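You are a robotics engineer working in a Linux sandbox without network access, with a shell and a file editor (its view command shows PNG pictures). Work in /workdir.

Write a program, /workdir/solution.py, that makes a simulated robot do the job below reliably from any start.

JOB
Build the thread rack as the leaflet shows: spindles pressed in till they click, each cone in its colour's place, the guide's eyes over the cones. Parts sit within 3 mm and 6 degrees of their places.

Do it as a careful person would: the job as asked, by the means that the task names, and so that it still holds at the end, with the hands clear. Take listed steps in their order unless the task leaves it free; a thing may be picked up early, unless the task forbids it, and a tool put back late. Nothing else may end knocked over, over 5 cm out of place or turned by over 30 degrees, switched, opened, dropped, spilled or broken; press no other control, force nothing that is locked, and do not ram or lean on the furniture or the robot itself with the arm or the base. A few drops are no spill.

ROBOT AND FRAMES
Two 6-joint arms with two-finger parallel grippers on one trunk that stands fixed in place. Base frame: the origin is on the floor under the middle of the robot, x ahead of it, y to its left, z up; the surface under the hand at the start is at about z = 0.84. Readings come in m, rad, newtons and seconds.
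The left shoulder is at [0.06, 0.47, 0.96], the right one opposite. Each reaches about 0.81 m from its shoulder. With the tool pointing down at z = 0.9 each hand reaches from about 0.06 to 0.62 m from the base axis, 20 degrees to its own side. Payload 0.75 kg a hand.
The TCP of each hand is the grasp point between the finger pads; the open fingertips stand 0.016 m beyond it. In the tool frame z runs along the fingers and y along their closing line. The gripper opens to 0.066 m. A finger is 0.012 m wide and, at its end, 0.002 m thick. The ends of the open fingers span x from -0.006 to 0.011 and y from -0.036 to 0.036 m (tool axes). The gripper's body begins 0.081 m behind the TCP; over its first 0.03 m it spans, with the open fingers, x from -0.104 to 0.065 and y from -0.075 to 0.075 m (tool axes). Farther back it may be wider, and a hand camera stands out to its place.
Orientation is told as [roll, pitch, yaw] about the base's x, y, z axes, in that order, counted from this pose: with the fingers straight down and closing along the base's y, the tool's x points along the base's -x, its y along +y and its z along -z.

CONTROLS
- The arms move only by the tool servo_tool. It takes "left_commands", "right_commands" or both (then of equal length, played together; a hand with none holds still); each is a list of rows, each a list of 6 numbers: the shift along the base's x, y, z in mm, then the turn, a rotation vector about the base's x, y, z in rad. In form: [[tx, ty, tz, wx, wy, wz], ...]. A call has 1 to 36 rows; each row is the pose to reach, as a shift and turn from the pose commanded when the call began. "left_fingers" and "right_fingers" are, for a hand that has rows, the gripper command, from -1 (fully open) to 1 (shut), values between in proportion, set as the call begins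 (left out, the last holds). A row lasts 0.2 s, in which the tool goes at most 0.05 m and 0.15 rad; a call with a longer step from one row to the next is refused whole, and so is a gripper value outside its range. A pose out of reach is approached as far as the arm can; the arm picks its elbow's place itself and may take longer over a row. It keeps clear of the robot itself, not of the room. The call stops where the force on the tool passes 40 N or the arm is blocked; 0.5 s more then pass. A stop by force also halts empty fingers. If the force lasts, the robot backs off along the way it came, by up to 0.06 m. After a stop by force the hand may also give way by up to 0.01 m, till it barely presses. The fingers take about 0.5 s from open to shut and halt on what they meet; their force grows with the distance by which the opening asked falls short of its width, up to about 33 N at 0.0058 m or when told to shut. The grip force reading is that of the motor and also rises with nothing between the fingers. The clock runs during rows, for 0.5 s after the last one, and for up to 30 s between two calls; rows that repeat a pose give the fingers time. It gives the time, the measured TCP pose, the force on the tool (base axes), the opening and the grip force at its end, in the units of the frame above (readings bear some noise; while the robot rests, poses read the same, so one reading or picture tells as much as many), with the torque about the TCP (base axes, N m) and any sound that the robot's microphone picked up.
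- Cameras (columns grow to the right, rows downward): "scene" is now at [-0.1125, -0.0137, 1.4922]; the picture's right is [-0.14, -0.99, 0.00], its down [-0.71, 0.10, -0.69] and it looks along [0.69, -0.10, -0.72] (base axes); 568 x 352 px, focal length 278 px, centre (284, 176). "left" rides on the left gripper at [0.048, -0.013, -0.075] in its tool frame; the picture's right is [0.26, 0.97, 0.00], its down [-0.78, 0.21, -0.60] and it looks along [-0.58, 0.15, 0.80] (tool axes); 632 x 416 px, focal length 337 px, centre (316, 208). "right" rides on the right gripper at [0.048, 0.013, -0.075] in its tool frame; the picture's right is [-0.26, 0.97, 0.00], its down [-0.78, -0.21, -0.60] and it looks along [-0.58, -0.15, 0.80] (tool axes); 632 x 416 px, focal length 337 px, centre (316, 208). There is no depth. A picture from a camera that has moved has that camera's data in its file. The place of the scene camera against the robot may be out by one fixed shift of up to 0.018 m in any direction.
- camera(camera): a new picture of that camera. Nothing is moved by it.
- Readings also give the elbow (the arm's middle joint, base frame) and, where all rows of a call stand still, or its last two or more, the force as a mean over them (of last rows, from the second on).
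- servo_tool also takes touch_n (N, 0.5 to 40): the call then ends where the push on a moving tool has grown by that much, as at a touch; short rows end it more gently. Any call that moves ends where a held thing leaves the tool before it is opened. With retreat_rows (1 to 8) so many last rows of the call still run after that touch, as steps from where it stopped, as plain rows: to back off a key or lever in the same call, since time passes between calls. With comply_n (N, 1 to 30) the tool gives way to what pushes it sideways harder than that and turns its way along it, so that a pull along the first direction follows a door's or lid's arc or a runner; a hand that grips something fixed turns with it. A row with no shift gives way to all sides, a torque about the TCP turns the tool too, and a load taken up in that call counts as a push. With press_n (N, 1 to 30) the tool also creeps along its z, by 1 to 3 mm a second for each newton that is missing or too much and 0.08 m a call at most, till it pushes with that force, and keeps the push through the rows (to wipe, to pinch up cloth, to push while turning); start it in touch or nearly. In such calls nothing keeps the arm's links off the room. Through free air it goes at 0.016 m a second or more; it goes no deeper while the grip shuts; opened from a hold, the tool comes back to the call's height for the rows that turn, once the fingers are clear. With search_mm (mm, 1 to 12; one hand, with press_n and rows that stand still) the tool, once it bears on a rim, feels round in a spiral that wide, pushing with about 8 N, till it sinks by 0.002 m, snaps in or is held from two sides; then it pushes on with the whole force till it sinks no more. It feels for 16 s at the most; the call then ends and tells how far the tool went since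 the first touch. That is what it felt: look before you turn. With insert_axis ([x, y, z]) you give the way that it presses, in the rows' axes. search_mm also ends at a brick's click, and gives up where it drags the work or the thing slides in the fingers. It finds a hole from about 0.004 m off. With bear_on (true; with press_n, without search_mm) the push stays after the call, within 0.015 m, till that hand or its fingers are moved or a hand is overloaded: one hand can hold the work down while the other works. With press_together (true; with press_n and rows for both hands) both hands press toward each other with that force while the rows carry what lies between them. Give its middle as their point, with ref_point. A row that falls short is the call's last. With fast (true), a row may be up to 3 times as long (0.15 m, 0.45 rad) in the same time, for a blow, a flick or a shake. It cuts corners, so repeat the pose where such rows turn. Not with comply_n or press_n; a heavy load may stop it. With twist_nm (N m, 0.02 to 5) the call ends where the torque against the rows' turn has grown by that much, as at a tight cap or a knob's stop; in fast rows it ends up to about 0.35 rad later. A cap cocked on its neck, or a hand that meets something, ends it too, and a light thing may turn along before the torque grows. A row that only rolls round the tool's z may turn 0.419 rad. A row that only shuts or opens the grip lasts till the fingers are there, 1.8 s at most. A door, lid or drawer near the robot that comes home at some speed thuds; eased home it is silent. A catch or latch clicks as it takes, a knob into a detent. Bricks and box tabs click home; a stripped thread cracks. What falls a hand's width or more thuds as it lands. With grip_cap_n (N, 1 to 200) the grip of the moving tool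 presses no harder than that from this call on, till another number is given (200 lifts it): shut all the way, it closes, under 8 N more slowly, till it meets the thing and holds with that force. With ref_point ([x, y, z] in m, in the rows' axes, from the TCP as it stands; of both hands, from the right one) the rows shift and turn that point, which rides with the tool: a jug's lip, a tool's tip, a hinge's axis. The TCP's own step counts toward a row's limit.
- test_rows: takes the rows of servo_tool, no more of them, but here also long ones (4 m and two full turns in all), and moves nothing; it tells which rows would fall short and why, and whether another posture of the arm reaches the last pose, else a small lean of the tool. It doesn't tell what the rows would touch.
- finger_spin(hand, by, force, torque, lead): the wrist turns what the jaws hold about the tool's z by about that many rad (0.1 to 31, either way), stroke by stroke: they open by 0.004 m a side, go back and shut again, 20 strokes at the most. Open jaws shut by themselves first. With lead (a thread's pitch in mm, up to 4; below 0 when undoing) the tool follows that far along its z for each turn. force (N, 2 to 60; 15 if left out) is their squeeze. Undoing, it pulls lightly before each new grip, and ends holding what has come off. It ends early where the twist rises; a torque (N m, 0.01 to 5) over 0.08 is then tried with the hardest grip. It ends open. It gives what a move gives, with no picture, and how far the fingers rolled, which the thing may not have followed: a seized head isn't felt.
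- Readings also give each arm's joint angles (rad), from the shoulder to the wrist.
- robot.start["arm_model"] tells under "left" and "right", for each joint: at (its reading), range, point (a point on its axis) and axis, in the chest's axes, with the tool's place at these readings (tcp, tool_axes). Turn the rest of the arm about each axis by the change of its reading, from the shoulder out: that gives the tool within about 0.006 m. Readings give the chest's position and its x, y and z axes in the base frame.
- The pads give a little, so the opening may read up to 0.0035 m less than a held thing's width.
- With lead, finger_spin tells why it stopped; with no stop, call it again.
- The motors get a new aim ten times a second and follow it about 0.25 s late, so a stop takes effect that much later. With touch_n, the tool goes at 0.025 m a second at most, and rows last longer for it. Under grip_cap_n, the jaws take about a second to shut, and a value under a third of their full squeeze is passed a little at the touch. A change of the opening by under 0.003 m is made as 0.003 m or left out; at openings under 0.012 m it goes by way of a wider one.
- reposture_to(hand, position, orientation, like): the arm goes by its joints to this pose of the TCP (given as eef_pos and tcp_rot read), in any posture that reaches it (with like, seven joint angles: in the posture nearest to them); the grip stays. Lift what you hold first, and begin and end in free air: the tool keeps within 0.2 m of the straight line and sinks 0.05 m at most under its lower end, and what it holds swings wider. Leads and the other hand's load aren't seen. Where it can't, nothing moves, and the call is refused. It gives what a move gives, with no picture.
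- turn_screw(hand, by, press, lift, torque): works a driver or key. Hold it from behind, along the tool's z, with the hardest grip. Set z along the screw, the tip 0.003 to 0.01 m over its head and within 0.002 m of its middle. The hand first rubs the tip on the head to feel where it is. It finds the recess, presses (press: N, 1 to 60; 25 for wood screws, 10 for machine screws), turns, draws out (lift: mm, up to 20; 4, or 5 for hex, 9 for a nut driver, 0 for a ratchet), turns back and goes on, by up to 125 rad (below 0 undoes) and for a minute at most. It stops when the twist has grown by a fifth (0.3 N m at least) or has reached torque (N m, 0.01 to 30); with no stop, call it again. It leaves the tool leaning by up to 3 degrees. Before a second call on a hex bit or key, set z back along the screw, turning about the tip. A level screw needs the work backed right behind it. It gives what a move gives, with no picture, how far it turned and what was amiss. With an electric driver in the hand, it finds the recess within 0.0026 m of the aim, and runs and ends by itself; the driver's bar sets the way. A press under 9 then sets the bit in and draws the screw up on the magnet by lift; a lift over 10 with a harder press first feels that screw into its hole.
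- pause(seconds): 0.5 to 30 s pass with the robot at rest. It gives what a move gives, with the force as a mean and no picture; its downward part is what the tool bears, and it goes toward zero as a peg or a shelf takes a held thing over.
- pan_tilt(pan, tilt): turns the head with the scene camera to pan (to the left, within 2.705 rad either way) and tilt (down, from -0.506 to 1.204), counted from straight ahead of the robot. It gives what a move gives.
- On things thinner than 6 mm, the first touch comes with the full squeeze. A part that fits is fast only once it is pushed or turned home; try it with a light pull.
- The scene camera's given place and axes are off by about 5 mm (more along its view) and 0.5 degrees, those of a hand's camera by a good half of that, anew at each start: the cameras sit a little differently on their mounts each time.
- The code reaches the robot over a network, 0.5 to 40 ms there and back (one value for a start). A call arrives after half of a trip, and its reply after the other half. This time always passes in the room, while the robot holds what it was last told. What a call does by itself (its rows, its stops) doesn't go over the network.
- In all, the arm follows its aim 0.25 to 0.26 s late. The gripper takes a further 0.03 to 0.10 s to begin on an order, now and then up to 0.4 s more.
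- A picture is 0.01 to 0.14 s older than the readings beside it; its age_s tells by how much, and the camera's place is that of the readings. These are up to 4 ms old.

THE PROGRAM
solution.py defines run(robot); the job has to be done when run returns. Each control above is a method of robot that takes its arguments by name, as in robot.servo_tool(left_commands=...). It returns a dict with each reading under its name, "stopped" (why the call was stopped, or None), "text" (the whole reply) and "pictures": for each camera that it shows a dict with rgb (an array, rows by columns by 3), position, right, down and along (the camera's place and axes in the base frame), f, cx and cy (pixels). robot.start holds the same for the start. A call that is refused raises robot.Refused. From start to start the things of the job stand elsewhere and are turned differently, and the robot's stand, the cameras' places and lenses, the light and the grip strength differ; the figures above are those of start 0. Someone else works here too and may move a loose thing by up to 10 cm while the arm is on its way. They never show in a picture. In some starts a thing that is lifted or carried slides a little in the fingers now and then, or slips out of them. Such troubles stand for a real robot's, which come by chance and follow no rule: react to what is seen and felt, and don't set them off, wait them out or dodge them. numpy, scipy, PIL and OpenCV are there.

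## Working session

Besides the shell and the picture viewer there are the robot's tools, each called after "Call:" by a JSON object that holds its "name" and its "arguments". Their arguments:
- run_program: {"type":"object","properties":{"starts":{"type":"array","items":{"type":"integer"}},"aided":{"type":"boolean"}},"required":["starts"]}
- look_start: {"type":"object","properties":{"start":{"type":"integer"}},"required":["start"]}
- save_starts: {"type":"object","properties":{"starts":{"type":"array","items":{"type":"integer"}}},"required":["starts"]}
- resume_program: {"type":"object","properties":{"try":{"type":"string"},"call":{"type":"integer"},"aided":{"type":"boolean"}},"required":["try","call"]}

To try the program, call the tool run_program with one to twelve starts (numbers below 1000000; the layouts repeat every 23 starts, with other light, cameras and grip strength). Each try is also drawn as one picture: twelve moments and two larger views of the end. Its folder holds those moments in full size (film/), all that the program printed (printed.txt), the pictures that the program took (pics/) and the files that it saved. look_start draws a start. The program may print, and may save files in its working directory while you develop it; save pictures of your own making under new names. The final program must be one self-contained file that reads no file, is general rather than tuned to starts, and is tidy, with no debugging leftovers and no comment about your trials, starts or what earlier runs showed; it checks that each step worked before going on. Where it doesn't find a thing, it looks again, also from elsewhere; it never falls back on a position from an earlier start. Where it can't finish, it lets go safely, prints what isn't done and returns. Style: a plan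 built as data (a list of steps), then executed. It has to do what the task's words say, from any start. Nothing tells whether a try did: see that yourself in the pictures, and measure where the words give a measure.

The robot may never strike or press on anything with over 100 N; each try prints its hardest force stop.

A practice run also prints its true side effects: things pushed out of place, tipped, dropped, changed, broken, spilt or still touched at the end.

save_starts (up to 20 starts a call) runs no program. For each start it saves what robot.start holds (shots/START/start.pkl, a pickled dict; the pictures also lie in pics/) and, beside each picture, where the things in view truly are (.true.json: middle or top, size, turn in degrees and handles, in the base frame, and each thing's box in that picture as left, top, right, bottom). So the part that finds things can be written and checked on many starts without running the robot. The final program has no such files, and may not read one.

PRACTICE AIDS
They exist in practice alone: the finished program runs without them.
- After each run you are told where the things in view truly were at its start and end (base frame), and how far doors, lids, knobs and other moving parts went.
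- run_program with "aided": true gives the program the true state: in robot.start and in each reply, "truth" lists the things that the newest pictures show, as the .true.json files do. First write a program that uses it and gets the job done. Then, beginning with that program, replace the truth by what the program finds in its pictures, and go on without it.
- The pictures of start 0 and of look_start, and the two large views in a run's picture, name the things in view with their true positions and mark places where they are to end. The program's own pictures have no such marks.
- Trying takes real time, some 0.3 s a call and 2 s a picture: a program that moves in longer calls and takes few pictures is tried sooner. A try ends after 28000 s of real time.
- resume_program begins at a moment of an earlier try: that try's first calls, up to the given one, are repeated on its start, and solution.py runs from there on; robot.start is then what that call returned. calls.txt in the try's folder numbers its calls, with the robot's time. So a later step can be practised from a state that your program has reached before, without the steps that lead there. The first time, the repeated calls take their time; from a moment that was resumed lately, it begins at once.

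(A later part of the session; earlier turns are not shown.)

View /workdir/v/a.png

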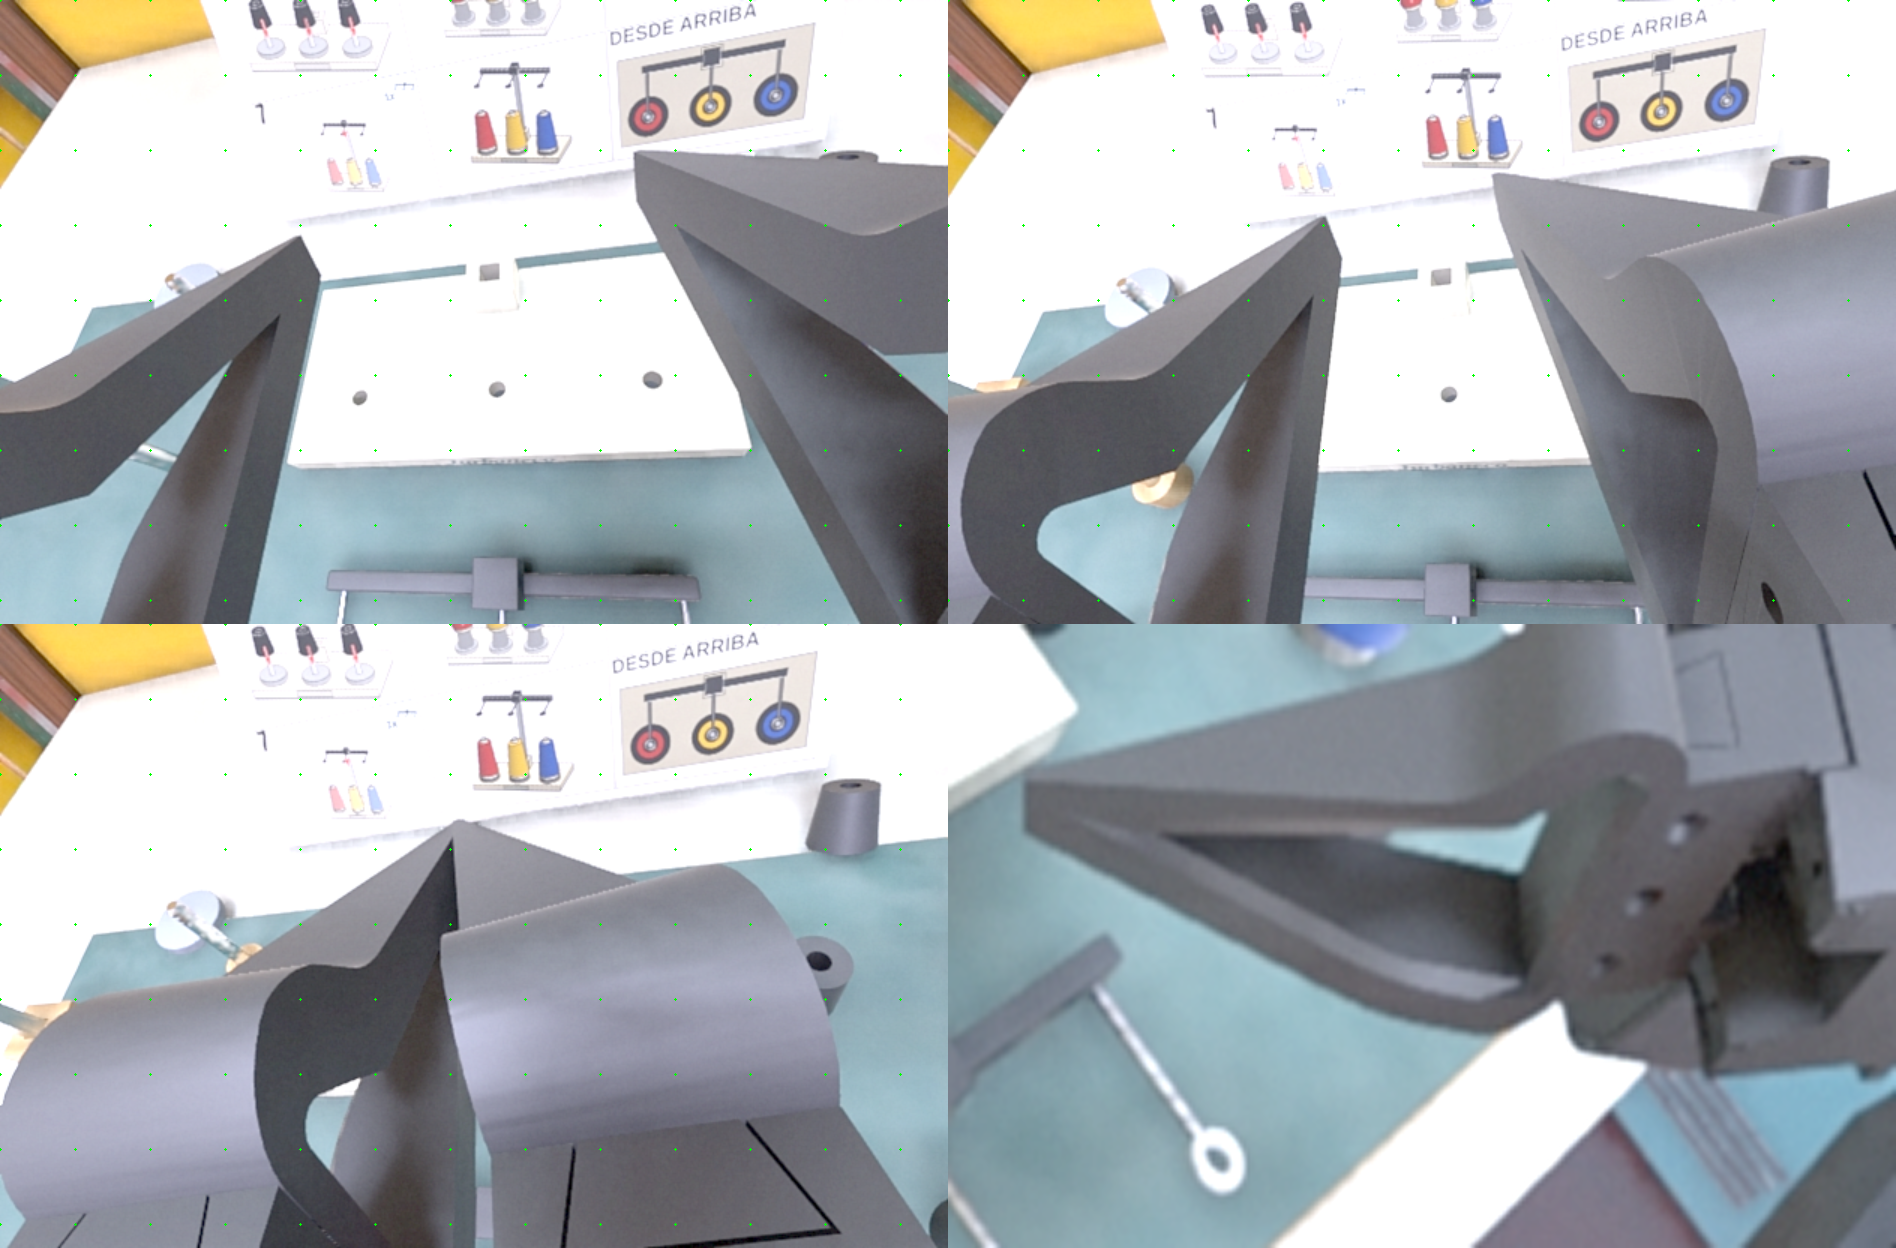

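```bash
cd /workdir; ls -la . dev runs v | head -120; cat dev/geo.py dev/solids.py
```

```text
.:
total 48
drwxr-xr-x  8 agent agent 4096 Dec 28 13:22 .
drwxr-xr-x 22 root  root  4096 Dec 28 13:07 ..
drwxr-xr-x  2 agent agent 4096 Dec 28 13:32 dev
-rw-r--r--  1 agent agent  782 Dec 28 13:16 mont.py
drwxr-xr-x  2 agent agent 4096 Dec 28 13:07 pics
drwxr-xr-x  7 agent agent 4096 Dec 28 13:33 runs
drwxr-xr-x 25 agent agent 4096 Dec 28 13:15 shots
-rw-r--r--  1 agent agent 4455 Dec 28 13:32 solution.py
drwxr-xr-x  3 agent agent 4096 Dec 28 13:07 start0
drwxr-xr-x  2 agent agent 4096 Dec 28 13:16 v
-rw-r--r--  1 agent agent  572 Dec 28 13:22 zoom.py

dev:
total 460
drwxr-xr-x 2 agent agent   4096 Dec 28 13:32 .
drwxr-xr-x 8 agent agent   4096 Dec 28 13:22 ..
-rw-r--r-- 1 agent agent   1096 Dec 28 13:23 ba.py
-rw-r--r-- 1 agent agent   2739 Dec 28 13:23 ba1.py
-rw-r--r-- 1 agent agent 120468 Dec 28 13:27 ba2.pkl
-rw-r--r-- 1 agent agent   2913 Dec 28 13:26 ba2.py
-rw-r--r-- 1 agent agent   3036 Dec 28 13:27 ba3.py
-rw-r--r-- 1 agent agent 120468 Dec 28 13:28 ba3_1.0.pkl
-rw-r--r-- 1 agent agent 120468 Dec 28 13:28 ba3_2.2.pkl
-rw-r--r-- 1 agent agent   2546 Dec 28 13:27 dims.py
-rw-r--r-- 1 agent agent   1409 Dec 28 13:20 e1.py
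-rw-r--r-- 1 agent agent   1542 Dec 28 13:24 e2.py
-rw-r--r-- 1 agent agent   1353 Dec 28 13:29 e3.py
-rw-r--r-- 1 agent agent    816 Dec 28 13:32 e4.py
-rw-r--r-- 1 agent agent   2292 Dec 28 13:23 geo.py
-rw-r--r-- 1 agent agent   1850 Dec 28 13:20 h0.py
-rw-r--r-- 1 agent agent    634 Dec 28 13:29 ke.py
-rw-r--r-- 1 agent agent   1914 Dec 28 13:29 ke2.py
-rw-r--r-- 1 agent agent   1789 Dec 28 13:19 kin0.py
-rw-r--r-- 1 agent agent   1869 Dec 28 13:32 kp.py
-rw-r--r-- 1 agent agent    826 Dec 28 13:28 o1.txt
-rw-r--r-- 1 agent agent    826 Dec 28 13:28 o2.txt
-rw-r--r-- 1 agent agent    753 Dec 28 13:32 plot.py
-rw-r--r-- 1 agent agent   4282 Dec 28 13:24 poses.pkl
-rw-r--r-- 1 agent agent   5608 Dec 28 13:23 solids.py
-rw-r--r-- 1 agent agent   1826 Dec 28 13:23 vis0.py

runs:
total 28
drwxr-xr-x 7 agent agent 4096 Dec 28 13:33 .
drwxr-xr-x 8 agent agent 4096 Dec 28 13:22 ..
drwxr-xr-x 3 agent agent 4096 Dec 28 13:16 003_start4
drwxr-xr-x 4 agent agent 4096 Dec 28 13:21 004_start0
drwxr-xr-x 4 agent agent 4096 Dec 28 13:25 005_start0
drwxr-xr-x 4 agent agent 4096 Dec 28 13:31 006_start0
drwxr-xr-x 4 agent agent 4096 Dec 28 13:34 007_start0

v:
total 11772
drwxr-xr-x 2 agent agent    4096 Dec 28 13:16 .
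drwxr-xr-x 8 agent agent    4096 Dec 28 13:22 ..
-rw-r--r-- 1 agent agent 1865861 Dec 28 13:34 a.png
-rw-r--r-- 1 agent agent 2146895 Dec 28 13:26 b.png
-rw-r--r-- 1 agent agent 3579259 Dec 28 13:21 c.png
-rw-r--r-- 1 agent agent 1365260 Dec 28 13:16 d.png
-rw-r--r-- 1 agent agent  327529 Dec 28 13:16 t1.png
-rw-r--r-- 1 agent agent  329499 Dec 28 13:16 t10.png
-rw-r--r-- 1 agent agent  341831 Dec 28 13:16 t12.png
-rw-r--r-- 1 agent agent  363440 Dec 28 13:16 t18.png
-rw-r--r-- 1 agent agent  390096 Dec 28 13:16 t19.png
-rw-r--r-- 1 agent agent  330828 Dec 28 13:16 t2.png
-rw-r--r-- 1 agent agent  338275 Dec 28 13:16 t5.png
-rw-r--r-- 1 agent agent  306154 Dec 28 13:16 t6.png
-rw-r--r-- 1 agent agent  338278 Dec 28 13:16 t7.png
"""Builds the thread rack of the leaflet with a two-armed robot."""
import itertools
import math

import cv2
import numpy as np
from scipy import ndimage, optimize, spatial
from scipy.spatial.transform import Rotation

# ---------------------------------------------------------------------------
# Poses: 4 x 4 matrices in metres
# ---------------------------------------------------------------------------
MM = 0.001
DEG = math.pi / 180
UP = np.array([0.0, 0.0, 1.0])
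TOOL_DOWN = np.diag([-1.0, 1.0, -1.0])


def turn(vector):
    return cv2.Rodrigues(np.asarray(vector, float))[0]


def turn_of(matrix):
    return Rotation.from_matrix(matrix[:3, :3]).as_rotvec()


def rot_x(a):
    c, s = math.cos(a), math.sin(a)
    return np.array([[1, 0, 0], [0, c, -s], [0, s, c]])


def rot_y(a):
    c, s = math.cos(a), math.sin(a)
    return np.array([[c, 0, s], [0, 1, 0], [-s, 0, c]])


def rot_z(a):
    c, s = math.cos(a), math.sin(a)
    return np.array([[c, -s, 0], [s, c, 0], [0, 0, 1]])


def pose(place=(0, 0, 0), rotation=None):
    out = np.eye(4)
    out[:3, 3] = place
    if rotation is not None:
        out[:3, :3] = rotation
    return out


def inverse(t):
    return pose(-t[:3, :3].T @ t[:3, 3], t[:3, :3].T)


def apply(t, points):
    return np.asarray(points, float) @ t[:3, :3].T + t[:3, 3]


def moved(t, shift, spin=(0, 0, 0)):
    """The pose shifted, and turned about its own origin, in the outer frame's axes."""
    return pose(t[:3, 3] + shift, turn(spin) @ t[:3, :3])


def lifted(t, height):
    return moved(t, UP * height)


def gap(a, b):
    """Shift and turn that take pose a to pose b."""
    return np.r_[b[:3, 3] - a[:3, 3], turn_of(b[:3, :3] @ a[:3, :3].T)]


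def norm(v):
    return np.linalg.norm(v, axis=-1)


def unit(v):
    v = np.asarray(v, float)
    return v / np.maximum(norm(v), 1e-12)[..., None]


def swing(a, b):
    """The shortest turn, as a vector, that takes direction a to direction b."""
    axis = np.cross(a, b)
    return unit(axis) * math.atan2(norm(axis), np.dot(a, b))


def lean(t):
    """Angle between a pose's z axis and the vertical."""
    return math.acos(np.clip(t[2, 2], -1, 1))


def heading(v):
    return math.atan2(v[1], v[0])


def wrap(a, period=2 * math.pi):
    return (a + period / 2) % period - period / 2


# ---------------------------------------------------------------------------
# Solids and the shapes made of them (sizes in mm)
# ---------------------------------------------------------------------------
class Hull:
    """A convex solid, given by its corners."""

    def __init__(self, corners):
        self.corners = np.array(corners, float) * MM
        self.planes = np.unique(spatial.ConvexHull(self.corners).equations.round(7), axis=0)

    def distance(self, points):
        return (points @ self.planes[:, :3].T + self.planes[:, 3]).max(1)

    def hides(self, points, eye, margin):
        """Whether the line from each point to the eye passes through the solid."""
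        start = points @ self.planes[:, :3].T + self.planes[:, 3] - margin
        rate = (eye - points) @ self.planes[:, :3].T
        cut = -start / np.where(np.abs(rate) < 1e-12, 1e-12, rate)
        entering = rate <= -1e-12
        return (np.where(entering, cut, 0).max(1, initial=0)
                < np.where(entering, 1, cut).min(1, initial=1))


def block(x0, x1, y0, y1, z0, z1):
    return Hull(list(itertools.product((x0, x1), (y0, y1), (z0, z1))))


class Frustum:
    """A cut cone along z, with radius r0 at z0 and r1 at z1, and perhaps a bore."""

    def __init__(self, z0, r0, z1, r1, bore=0.0, at=(0, 0)):
        self.z0, self.r0, self.z1, self.r1, self.bore = np.array([z0, r0, z1, r1, bore]) * MM
        self.at = np.array([*at, 0.0]) * MM
        self.slope = (self.r1 - self.r0) / (self.z1 - self.z0)
        self.corners = np.vstack([circle(z, r, at, 16)[0] for z, r in ((z0, r0), (z1, r1))])

    def radius(self, z):
        return self.r0 + self.slope * (z - self.z0)

    def distance(self, points):
        p = points - self.at
        out = norm(p[:, :2]) - self.radius(np.clip(p[:, 2], self.z0, self.z1))
        return np.maximum(out, np.maximum(self.z0 - p[:, 2], p[:, 2] - self.z1))

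    def hides(self, points, eye, margin):
        p, ray = points - self.at, eye - points
        rise = np.where(np.abs(ray[:, 2]) < 1e-9, 1e-9, ray[:, 2])
        ends = np.sort([(self.z0 - margin - p[:, 2]) / rise, (self.z1 + margin - p[:, 2]) / rise], axis=0)
        near, far = np.clip(ends, 0, 1)
        r, growth = self.radius(p[:, 2]) + margin, self.slope * rise
        a = (ray[:, :2] ** 2).sum(1) - growth ** 2
        b = (p[:, :2] * ray[:, :2]).sum(1) - r * growth
        steps = np.array([near, far, np.clip(-b / np.maximum(a, 1e-12), near, far)])
        off_axis = norm(p[:, :2] + steps[..., None] * ray[:, :2])
        inside = (off_axis < r + steps * growth).any(0)
        return (near < far) & inside & (off_axis.max(0) > self.bore - margin)

    def outline(self, eye, count):
        """The two lines along which the side turns away from the eye."""
        e = eye - self.at
        ratio = self.radius(e[2]) / max(math.hypot(e[0], e[1]), 1e-9)
        if abs(ratio) >= 1:
            return []
        angles = heading(e) + np.array([-1, 1]) * math.acos(ratio)
        return [segment(*((self.at + [r * math.cos(a), r * math.sin(a), z]) / MM
                          for z, r in ((self.z0, self.r0), (self.z1, self.r1))), count) for a in angles]


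def segment(a, b, count=None):
    """Points on a straight edge, and its direction at each."""
    a, b = np.array(a, float), np.array(b, float)
    count = count or int(np.clip(norm(b - a) / 1.5, 5, 60))
    share = (np.arange(count) + 1) / (count + 1)
    return (a + share[:, None] * (b - a)) * MM, np.tile(unit(b - a), (count, 1))


def circle(z, r, at=(0, 0), count=None):
    count = count or int(np.clip(r * 4, 24, 72))
    a = np.arange(count) * 2 * math.pi / count
    points = np.c_[at[0] + r * np.cos(a), at[1] + r * np.sin(a), np.full(count, z)]
    return points * MM, np.c_[-np.sin(a), np.cos(a), np.zeros(count)]


def rectangle(x0, x1, y0, y1, z):
    corners = [(x0, y0, z), (x1, y0, z), (x1, y1, z), (x0, y1, z)]
    return [segment(corners[i - 1], corners[i]) for i in range(4)]


def uprights(x0, x1, y0, y1, z0, z1):
    return [segment((x, y, z0), (x, y, z1)) for x in (x0, x1) for y in (y0, y1)]


def block_edges(x0, x1, y0, y1, z0, z1):
    return rectangle(x0, x1, y0, y1, z0) + rectangle(x0, x1, y0, y1, z1) + uprights(x0, x1, y0, y1, z0, z1)


class Shape:
    """A kind of thing: its solids, its sharp edges, and the round sides that show an outline."""

    def __init__(self, name, solids, edges, sides=()):
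        self.name, self.solids, self.edges, self.sides = name, solids, edges, sides
        self.corners = np.vstack([s.corners for s in solids])
        self.middle = (self.corners.min(0) + self.corners.max(0)) / 2
        self.size = norm(self.corners - self.middle).max()

    def contour(self, eye):
        """Points, directions and edge numbers of all that may show as an edge from the eye."""
        lines = list(self.edges)
        for side in self.sides:
            lines += side.outline(eye, int(np.clip((side.z1 - side.z0) / (2 * MM), 4, 40)))
        return (np.vstack([p for p, _ in lines]), np.vstack([d for _, d in lines]),
                np.concatenate([np.full(len(p), i) for i, (p, _) in enumerate(lines)]))

    def hides(self, points, eye, margin):
        hidden = np.zeros(len(points), bool)
        ray = unit(eye - points)
        near = norm(np.cross(self.middle - points, ray)) < self.size + abs(margin) * 2
        if near.any():
            hidden[near] = np.any([s.hides(points[near], eye, margin) for s in self.solids], axis=0)
        return hidden

    def distance(self, points):
        return np.min([s.distance(points) for s in self.solids], axis=0)
```

```bash
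cd /workdir; cat dev/kin0.py dev/h0.py dev/dims.py dev/vis0.py
```

```text
import numpy as np, pickle, time
from scipy.spatial.transform import Rotation as Rot
def rv(v): return Rot.from_rotvec(v).as_matrix()
def vr(R): return Rot.from_matrix(R).as_rotvec()
def Rx(a): return rv([a,0,0])
def Ry(a): return rv([0,a,0])
def Rz(a): return rv([0,0,a])
DOWN=np.diag([-1.,1,-1])
def pose(R,p):
    T=np.eye(4);T[:3,:3]=R;T[:3,3]=p;return T
def inv(T): return pose(T[:3,:3].T,-T[:3,:3].T@T[:3,3])
SH={'left':np.array([.06,.47,.96]),'right':np.array([.06,-.47,.96])}
SG={'left':np.array([-1,1,1,-1,1,-1.]),'right':np.ones(6)}
LO=np.array([-3.054,-1.815,.035,-3.054,-1.833,-3.054]);HI=np.array([3.054,1.222,3.107,3.054,2.199,3.054])
E0=np.array([[0,0,1],[0,1,0],[-1,0,0.]])  # tool axes with tool along +x
TL=0.1997
def fk(h,q):
    a=np.array(q)*SG[h]
    R=Rz(a[0])@Ry(a[1]);p=SH[h]+R@[.06,0,.3]
    R=R@Ry(a[2]-np.pi/2);p=p+R@[.3,0,0]
    R=R@Rx(a[3])@Ry(a[4])@Rx(a[5])
    return pose(R@E0,p+R@[TL,0,0])
def ik(h,T,flip=False):
    w=T[:3,3]-TL*T[:3,2]-SH[h]
    a0=np.arctan2(w[1],w[0]);d=np.linalg.norm(w);U=np.hypot(.06,.3);F=.3
    c=(d*d-U*U-F*F)/(2*U*F)
    if c>1: return None
    b=np.arccos(c);el=np.arcsin(w[2]/d)+np.arctan2(F*np.sin(b),U+F*np.cos(b))
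    o=np.arctan2(.06,.3)
    a1=np.pi/2-o-el;a2=b+o
    M=(Rz(a0)@Ry(a1+a2-np.pi/2)).T@T[:3,:3]@E0.T
    s=-1 if flip else 1
    a4=s*np.arccos(np.clip(M[0,0],-1,1));a3=np.arctan2(s*M[1,0],-s*M[2,0]);a5=np.arctan2(s*M[0,1],s*M[0,2])
    return np.array([a0,a1,a2,a3,a4,a5])*SG[h]
def grip_rot(az,tilt,top=True):
    R=Rz(az)@Ry(-tilt)@DOWN
    return R@Rz(np.pi) if top else R
def read_T(r,h): return pose(Rot.from_euler('xyz',r[h+'_tcp_rot']).as_matrix()@DOWN,r[h+'_eef_pos'])
def read_q(r,h): return np.delete(np.array(r[h+'_joint angles']),2)
def rpy(R): return Rot.from_matrix(R@DOWN.T).as_euler('xyz')
class Log:
    def __init__(s,robot):
        s.robot=robot;s.log=[('start',{},robot.start)];s.r=robot.start;s.cmd={}
    def __getattr__(s,n):
        def f(**k):
            try: r=getattr(s.robot,n)(**k)
            except s.robot.Refused as e:
                print('REFUSED',n,e);return None
            s.log.append((n,k,r))
            if 'left_eef_pos' in r: s.r=r
            if r.get('stopped'): print('STOPPED',r['stopped'])
            return r
        return f
    def save(s): pickle.dump(s.log,open('log.pkl','wb'))
    def posture(s,h,T,flip=False):
        q=ik(h,T,flip)
        if q is None: print('unreach');return
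        r=s.reposture_to(hand=h,position=T[:3,3].tolist(),orientation=rpy(T[:3,:3]).tolist(),like=np.insert(q,2,0).tolist())
        if r: s.cmd[h]=T
        return r
    def rows(s,h,Ts,**k):
        C=s.cmd[h]
        rows=[np.r_[(T[:3,3]-C[:3,3])*1000,vr(T[:3,:3]@C[:3,:3].T)].tolist() for T in Ts]
        r=s.servo_tool(**{h+'_commands':rows},**k)
        if r: s.cmd[h]=Ts[-1]
        return r
    def go(s,h,T,step=.03,hold=0,**k):
        C=s.cmd[h];d=T[:3,3]-C[:3,3];w=vr(T[:3,:3]@C[:3,:3].T)
        n=max(1,int(np.ceil(max(np.linalg.norm(d)/step,np.linalg.norm(w)/.12))))
        return s.rows(h,[pose(rv(w*i/n)@C[:3,:3],C[:3,3]+d*i/n) for i in range(1,n+1)]+[T]*hold,**k)
    def err(s,h,tag=''):
        T=read_T(s.r,h);C=s.cmd[h];q=ik(h,C)
        print(tag,'t%.1f'%s.r['t'],'dp',((T[:3,3]-C[:3,3])*1000).round(1),'dw',np.degrees(vr(T[:3,:3]@C[:3,:3].T)).round(2),'dq',None if q is None else ((read_q(s.r,h)-q)*1000).round(),'F',s.r[h+'_force'],'w',s.r[h+'_gripper_width'],s.r[h+'_finger_force'])
def G(h,p,daz,tilt,top=True):
    rad=np.arctan2(p[1]-SH[h][1],p[0]-.06)
    return pose(grip_rot(rad+np.radians(daz),np.radians(tilt),top),p)
np.set_printoptions(precision=4,suppress=True,linewidth=160)
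DIM=dict(bt=16,hx=-30,hy=80,hr=5.5,sx=40,so=14,si=6.6,sh=44,
  mat=1.0,str_=14,sth=22,mb=18,mbh=34,spr=5,spt=3.7,spc=3,mt=4.5,mc=3,
  pr=28,ph=9,pb=5.7,h0=19,h1=14,hb=5.8,
  c0=25,cz0=6,cr0=27.5,cz1=96,cr1=17.5,ct=9,cb=6.2,ct0=10.5,
  gh=10.5,gz=22,gb=4,gl=84,gz0=7,gz1=15,gex=-66,gey=80,gez=11,ger=8,gei=4,geh=2,gw=1.5)
def make(d):
    d=type('D',(),d)
    S={}
    holes=[(d.hx,y) for y in (d.hy,0,-d.hy)]
    S['base']=Shape('base',[block(-60,60,-125,125,0,d.bt),block(d.sx-d.so,d.sx+d.so,-d.so,d.so,d.bt,d.sh)],
       block_edges(-60,60,-125,125,0,d.bt)+[circle(d.bt,d.hr,h) for h in holes]+rectangle(d.sx-d.so,d.sx+d.so,-d.so,d.so,d.sh)+rectangle(d.sx-d.si,d.sx+d.si,-d.si,d.si,d.sh))
    st=[Frustum(0,d.str_,d.sth,d.str_,at=(x,180)) for x in (-95,0,95)]
    mb=(50-d.mb,50+d.mb,325-d.mb,325+d.mb,0,d.mbh)
    S['board']=Shape('board',[block(-150,150,-360,360,-11,-1),block(-150+d.mat,150-d.mat,-360+d.mat,360-d.mat,-1,0),block(*mb)]+st,block_edges(-150,150,-360,360,-11,-1)+rectangle(-150+d.mat,150-d.mat,-360+d.mat,360-d.mat,0)+block_edges(*mb)+[circle(z,d.str_,(x,180)) for x in (-95,0,95) for z in (0,d.sth)],st)
    f=Frustum(0,d.spr,90-d.spc,d.spr)
    S['spindle']=Shape('spindle',[f,Frustum(90-d.spc,d.spr,90,d.spt)],[circle(90,d.spt),circle(90-d.spc,d.spr)],[f])
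    S['mast']=Shape('mast',[block(-6,6,-6,6,0,200-d.mc)],rectangle(-d.mt,d.mt,-d.mt,d.mt,200)+rectangle(-6,6,-6,6,200-d.mc)+uprights(-6,6,-6,6,0,200-d.mc))
    f=Frustum(0,d.pr,d.ph,d.pr,d.pb)
    S['pad']=Shape('pad',[f],[circle(0,d.pr),circle(d.ph,d.pr),circle(d.ph,d.pb)],[f])
    f=Frustum(0,d.h0,36,d.h1)
    S['holder']=Shape('holder',[f],[circle(0,d.h0),circle(36,d.h1),circle(36,d.hb)],[f])
    fs=[Frustum(0,d.c0,d.cz0,d.c0-1),Frustum(d.cz0,d.cr0,d.cz1,d.cr1),Frustum(d.cz1,d.ct0,106,d.ct)]
    S['cone']=Shape('cone',fs,[circle(0,d.c0),circle(d.cz0,d.cr0),circle(d.cz1,d.cr1),circle(106,d.ct),circle(106,d.cb),circle(d.cz1,d.ct0)],fs)
    hub=(-d.gh,d.gh,-d.gh,d.gh,0,d.gz);bar=(-d.gb,d.gb,-d.gl,d.gl,d.gz0,d.gz1)
    eyes=[Frustum(d.gez-d.geh,d.ger,d.gez+d.geh,d.ger,at=(d.gex,y)) for y in (-d.gey,0,d.gey)]
    S['guide']=Shape('guide',[block(*hub),block(*bar)],block_edges(*hub)+block_edges(*bar)+[circle(d.gez,r,(d.gex,y)) for y in (-d.gey,0,d.gey) for r in (d.ger,d.gei)])
    return S

DIM.update(bt=18,hx=-22,hy=85,hr=5.2,sx=42,so=14,si=6.5,sth=19,mb=20,mbh=29,spt=3.5,spc=4.5,mt=4.4,mc=4,ph=9,pb=5.4,h1=14.5,hb=5.4,c0=23.5,cz0=9,cz1=97,cr1=19,ct=9.6,cb=6.7,ct0=10,gh=10.6,gz=22,gb=4.5,gl=91,gz0=2,gz1=11,gex=-64,gey=85,gez=6,ger=9,gei=4.5,mat=1.5)
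class View:
    def __init__(s,pic):
        s.rgb=pic['rgb'];s.f=pic['f'];s.c=np.array([pic['cx'],pic['cy']])-0.5
        R=np.c_[pic['right'],pic['down'],pic['along']];u,_,v=np.linalg.svd(R)
        s.read=pose(pic['position'],u@v);s.pose=s.read.copy()
        im=s.rgb.astype(np.float32);y=im.mean(2,keepdims=True)
        s.im=cv2.GaussianBlur(y+1.5*(im-y),(0,0),0.6)
        s.mask=np.zeros(s.rgb.shape[:2],bool)
    def project(s,X,T=None):
        p=apply(inverse(s.pose if T is None else T),X)
        return s.c+s.f*p[:,:2]/np.maximum(p[:,2:],1e-3)
    def contour(s,shape,T,others=()):
        eye=s.pose[:3,3];e=apply(inverse(T),eye)
        P,D,I=shape.contour(e)
        X=apply(T,P);uv=s.project(X);h,w=s.mask.shape
        ok=(uv>4).all(1)&(uv<[w-5,h-5]).all(1)&(apply(inverse(s.pose),X)[:,2]>.02)
        ok[ok]=~s.mask[uv[ok,1].round().astype(int),uv[ok,0].round().astype(int)]
        ok&=~shape.hides(P,e,-.00005)
        for sh,To in others:
            Ti=inverse(To);ok&=~sh.hides(apply(Ti,X),apply(Ti,eye),-.0001)
        t=unit(s.project(X+D@T[:3,:3].T*1e-4)-uv)
        return ok,uv,np.c_[-t[:,1],t[:,0]],I
    def search(s,uv,n,sig):
        R=int(max(3,2.5*sig));k=np.arange(-2*R-2,2*R+3)*.5
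        t=np.c_[n[:,1],-n[:,0]];prof=0
        for o in (-1,0,1):
            g=(uv[:,None]+o*t[:,None]+k[None,:,None]*n[:,None]).astype(np.float32)
            prof=prof+cv2.remap(s.im,g[...,0],g[...,1],cv2.INTER_CUBIC,borderMode=cv2.BORDER_REPLICATE)/3
        g=norm(prof[:,2:]-prof[:,:-2]);k=k[1:-1]
        a,b,c=g[:,:-2],g[:,1:-1],g[:,2:];k=k[1:-1]
        sc=np.where((b>=a)&(b>c),b/(b+12),0)*np.exp(-.5*(k/sig)**2)
        j=sc.argmax(1);i=np.arange(len(j));a,b,c=a[i,j],b[i,j],c[i,j]
        off=k[j]+.5*np.clip(.5*(a-c)/np.minimum(a-2*b+c,-1e-6),-.5,.5)
        return off,np.where(sc[i,j]>0,b,0)
```

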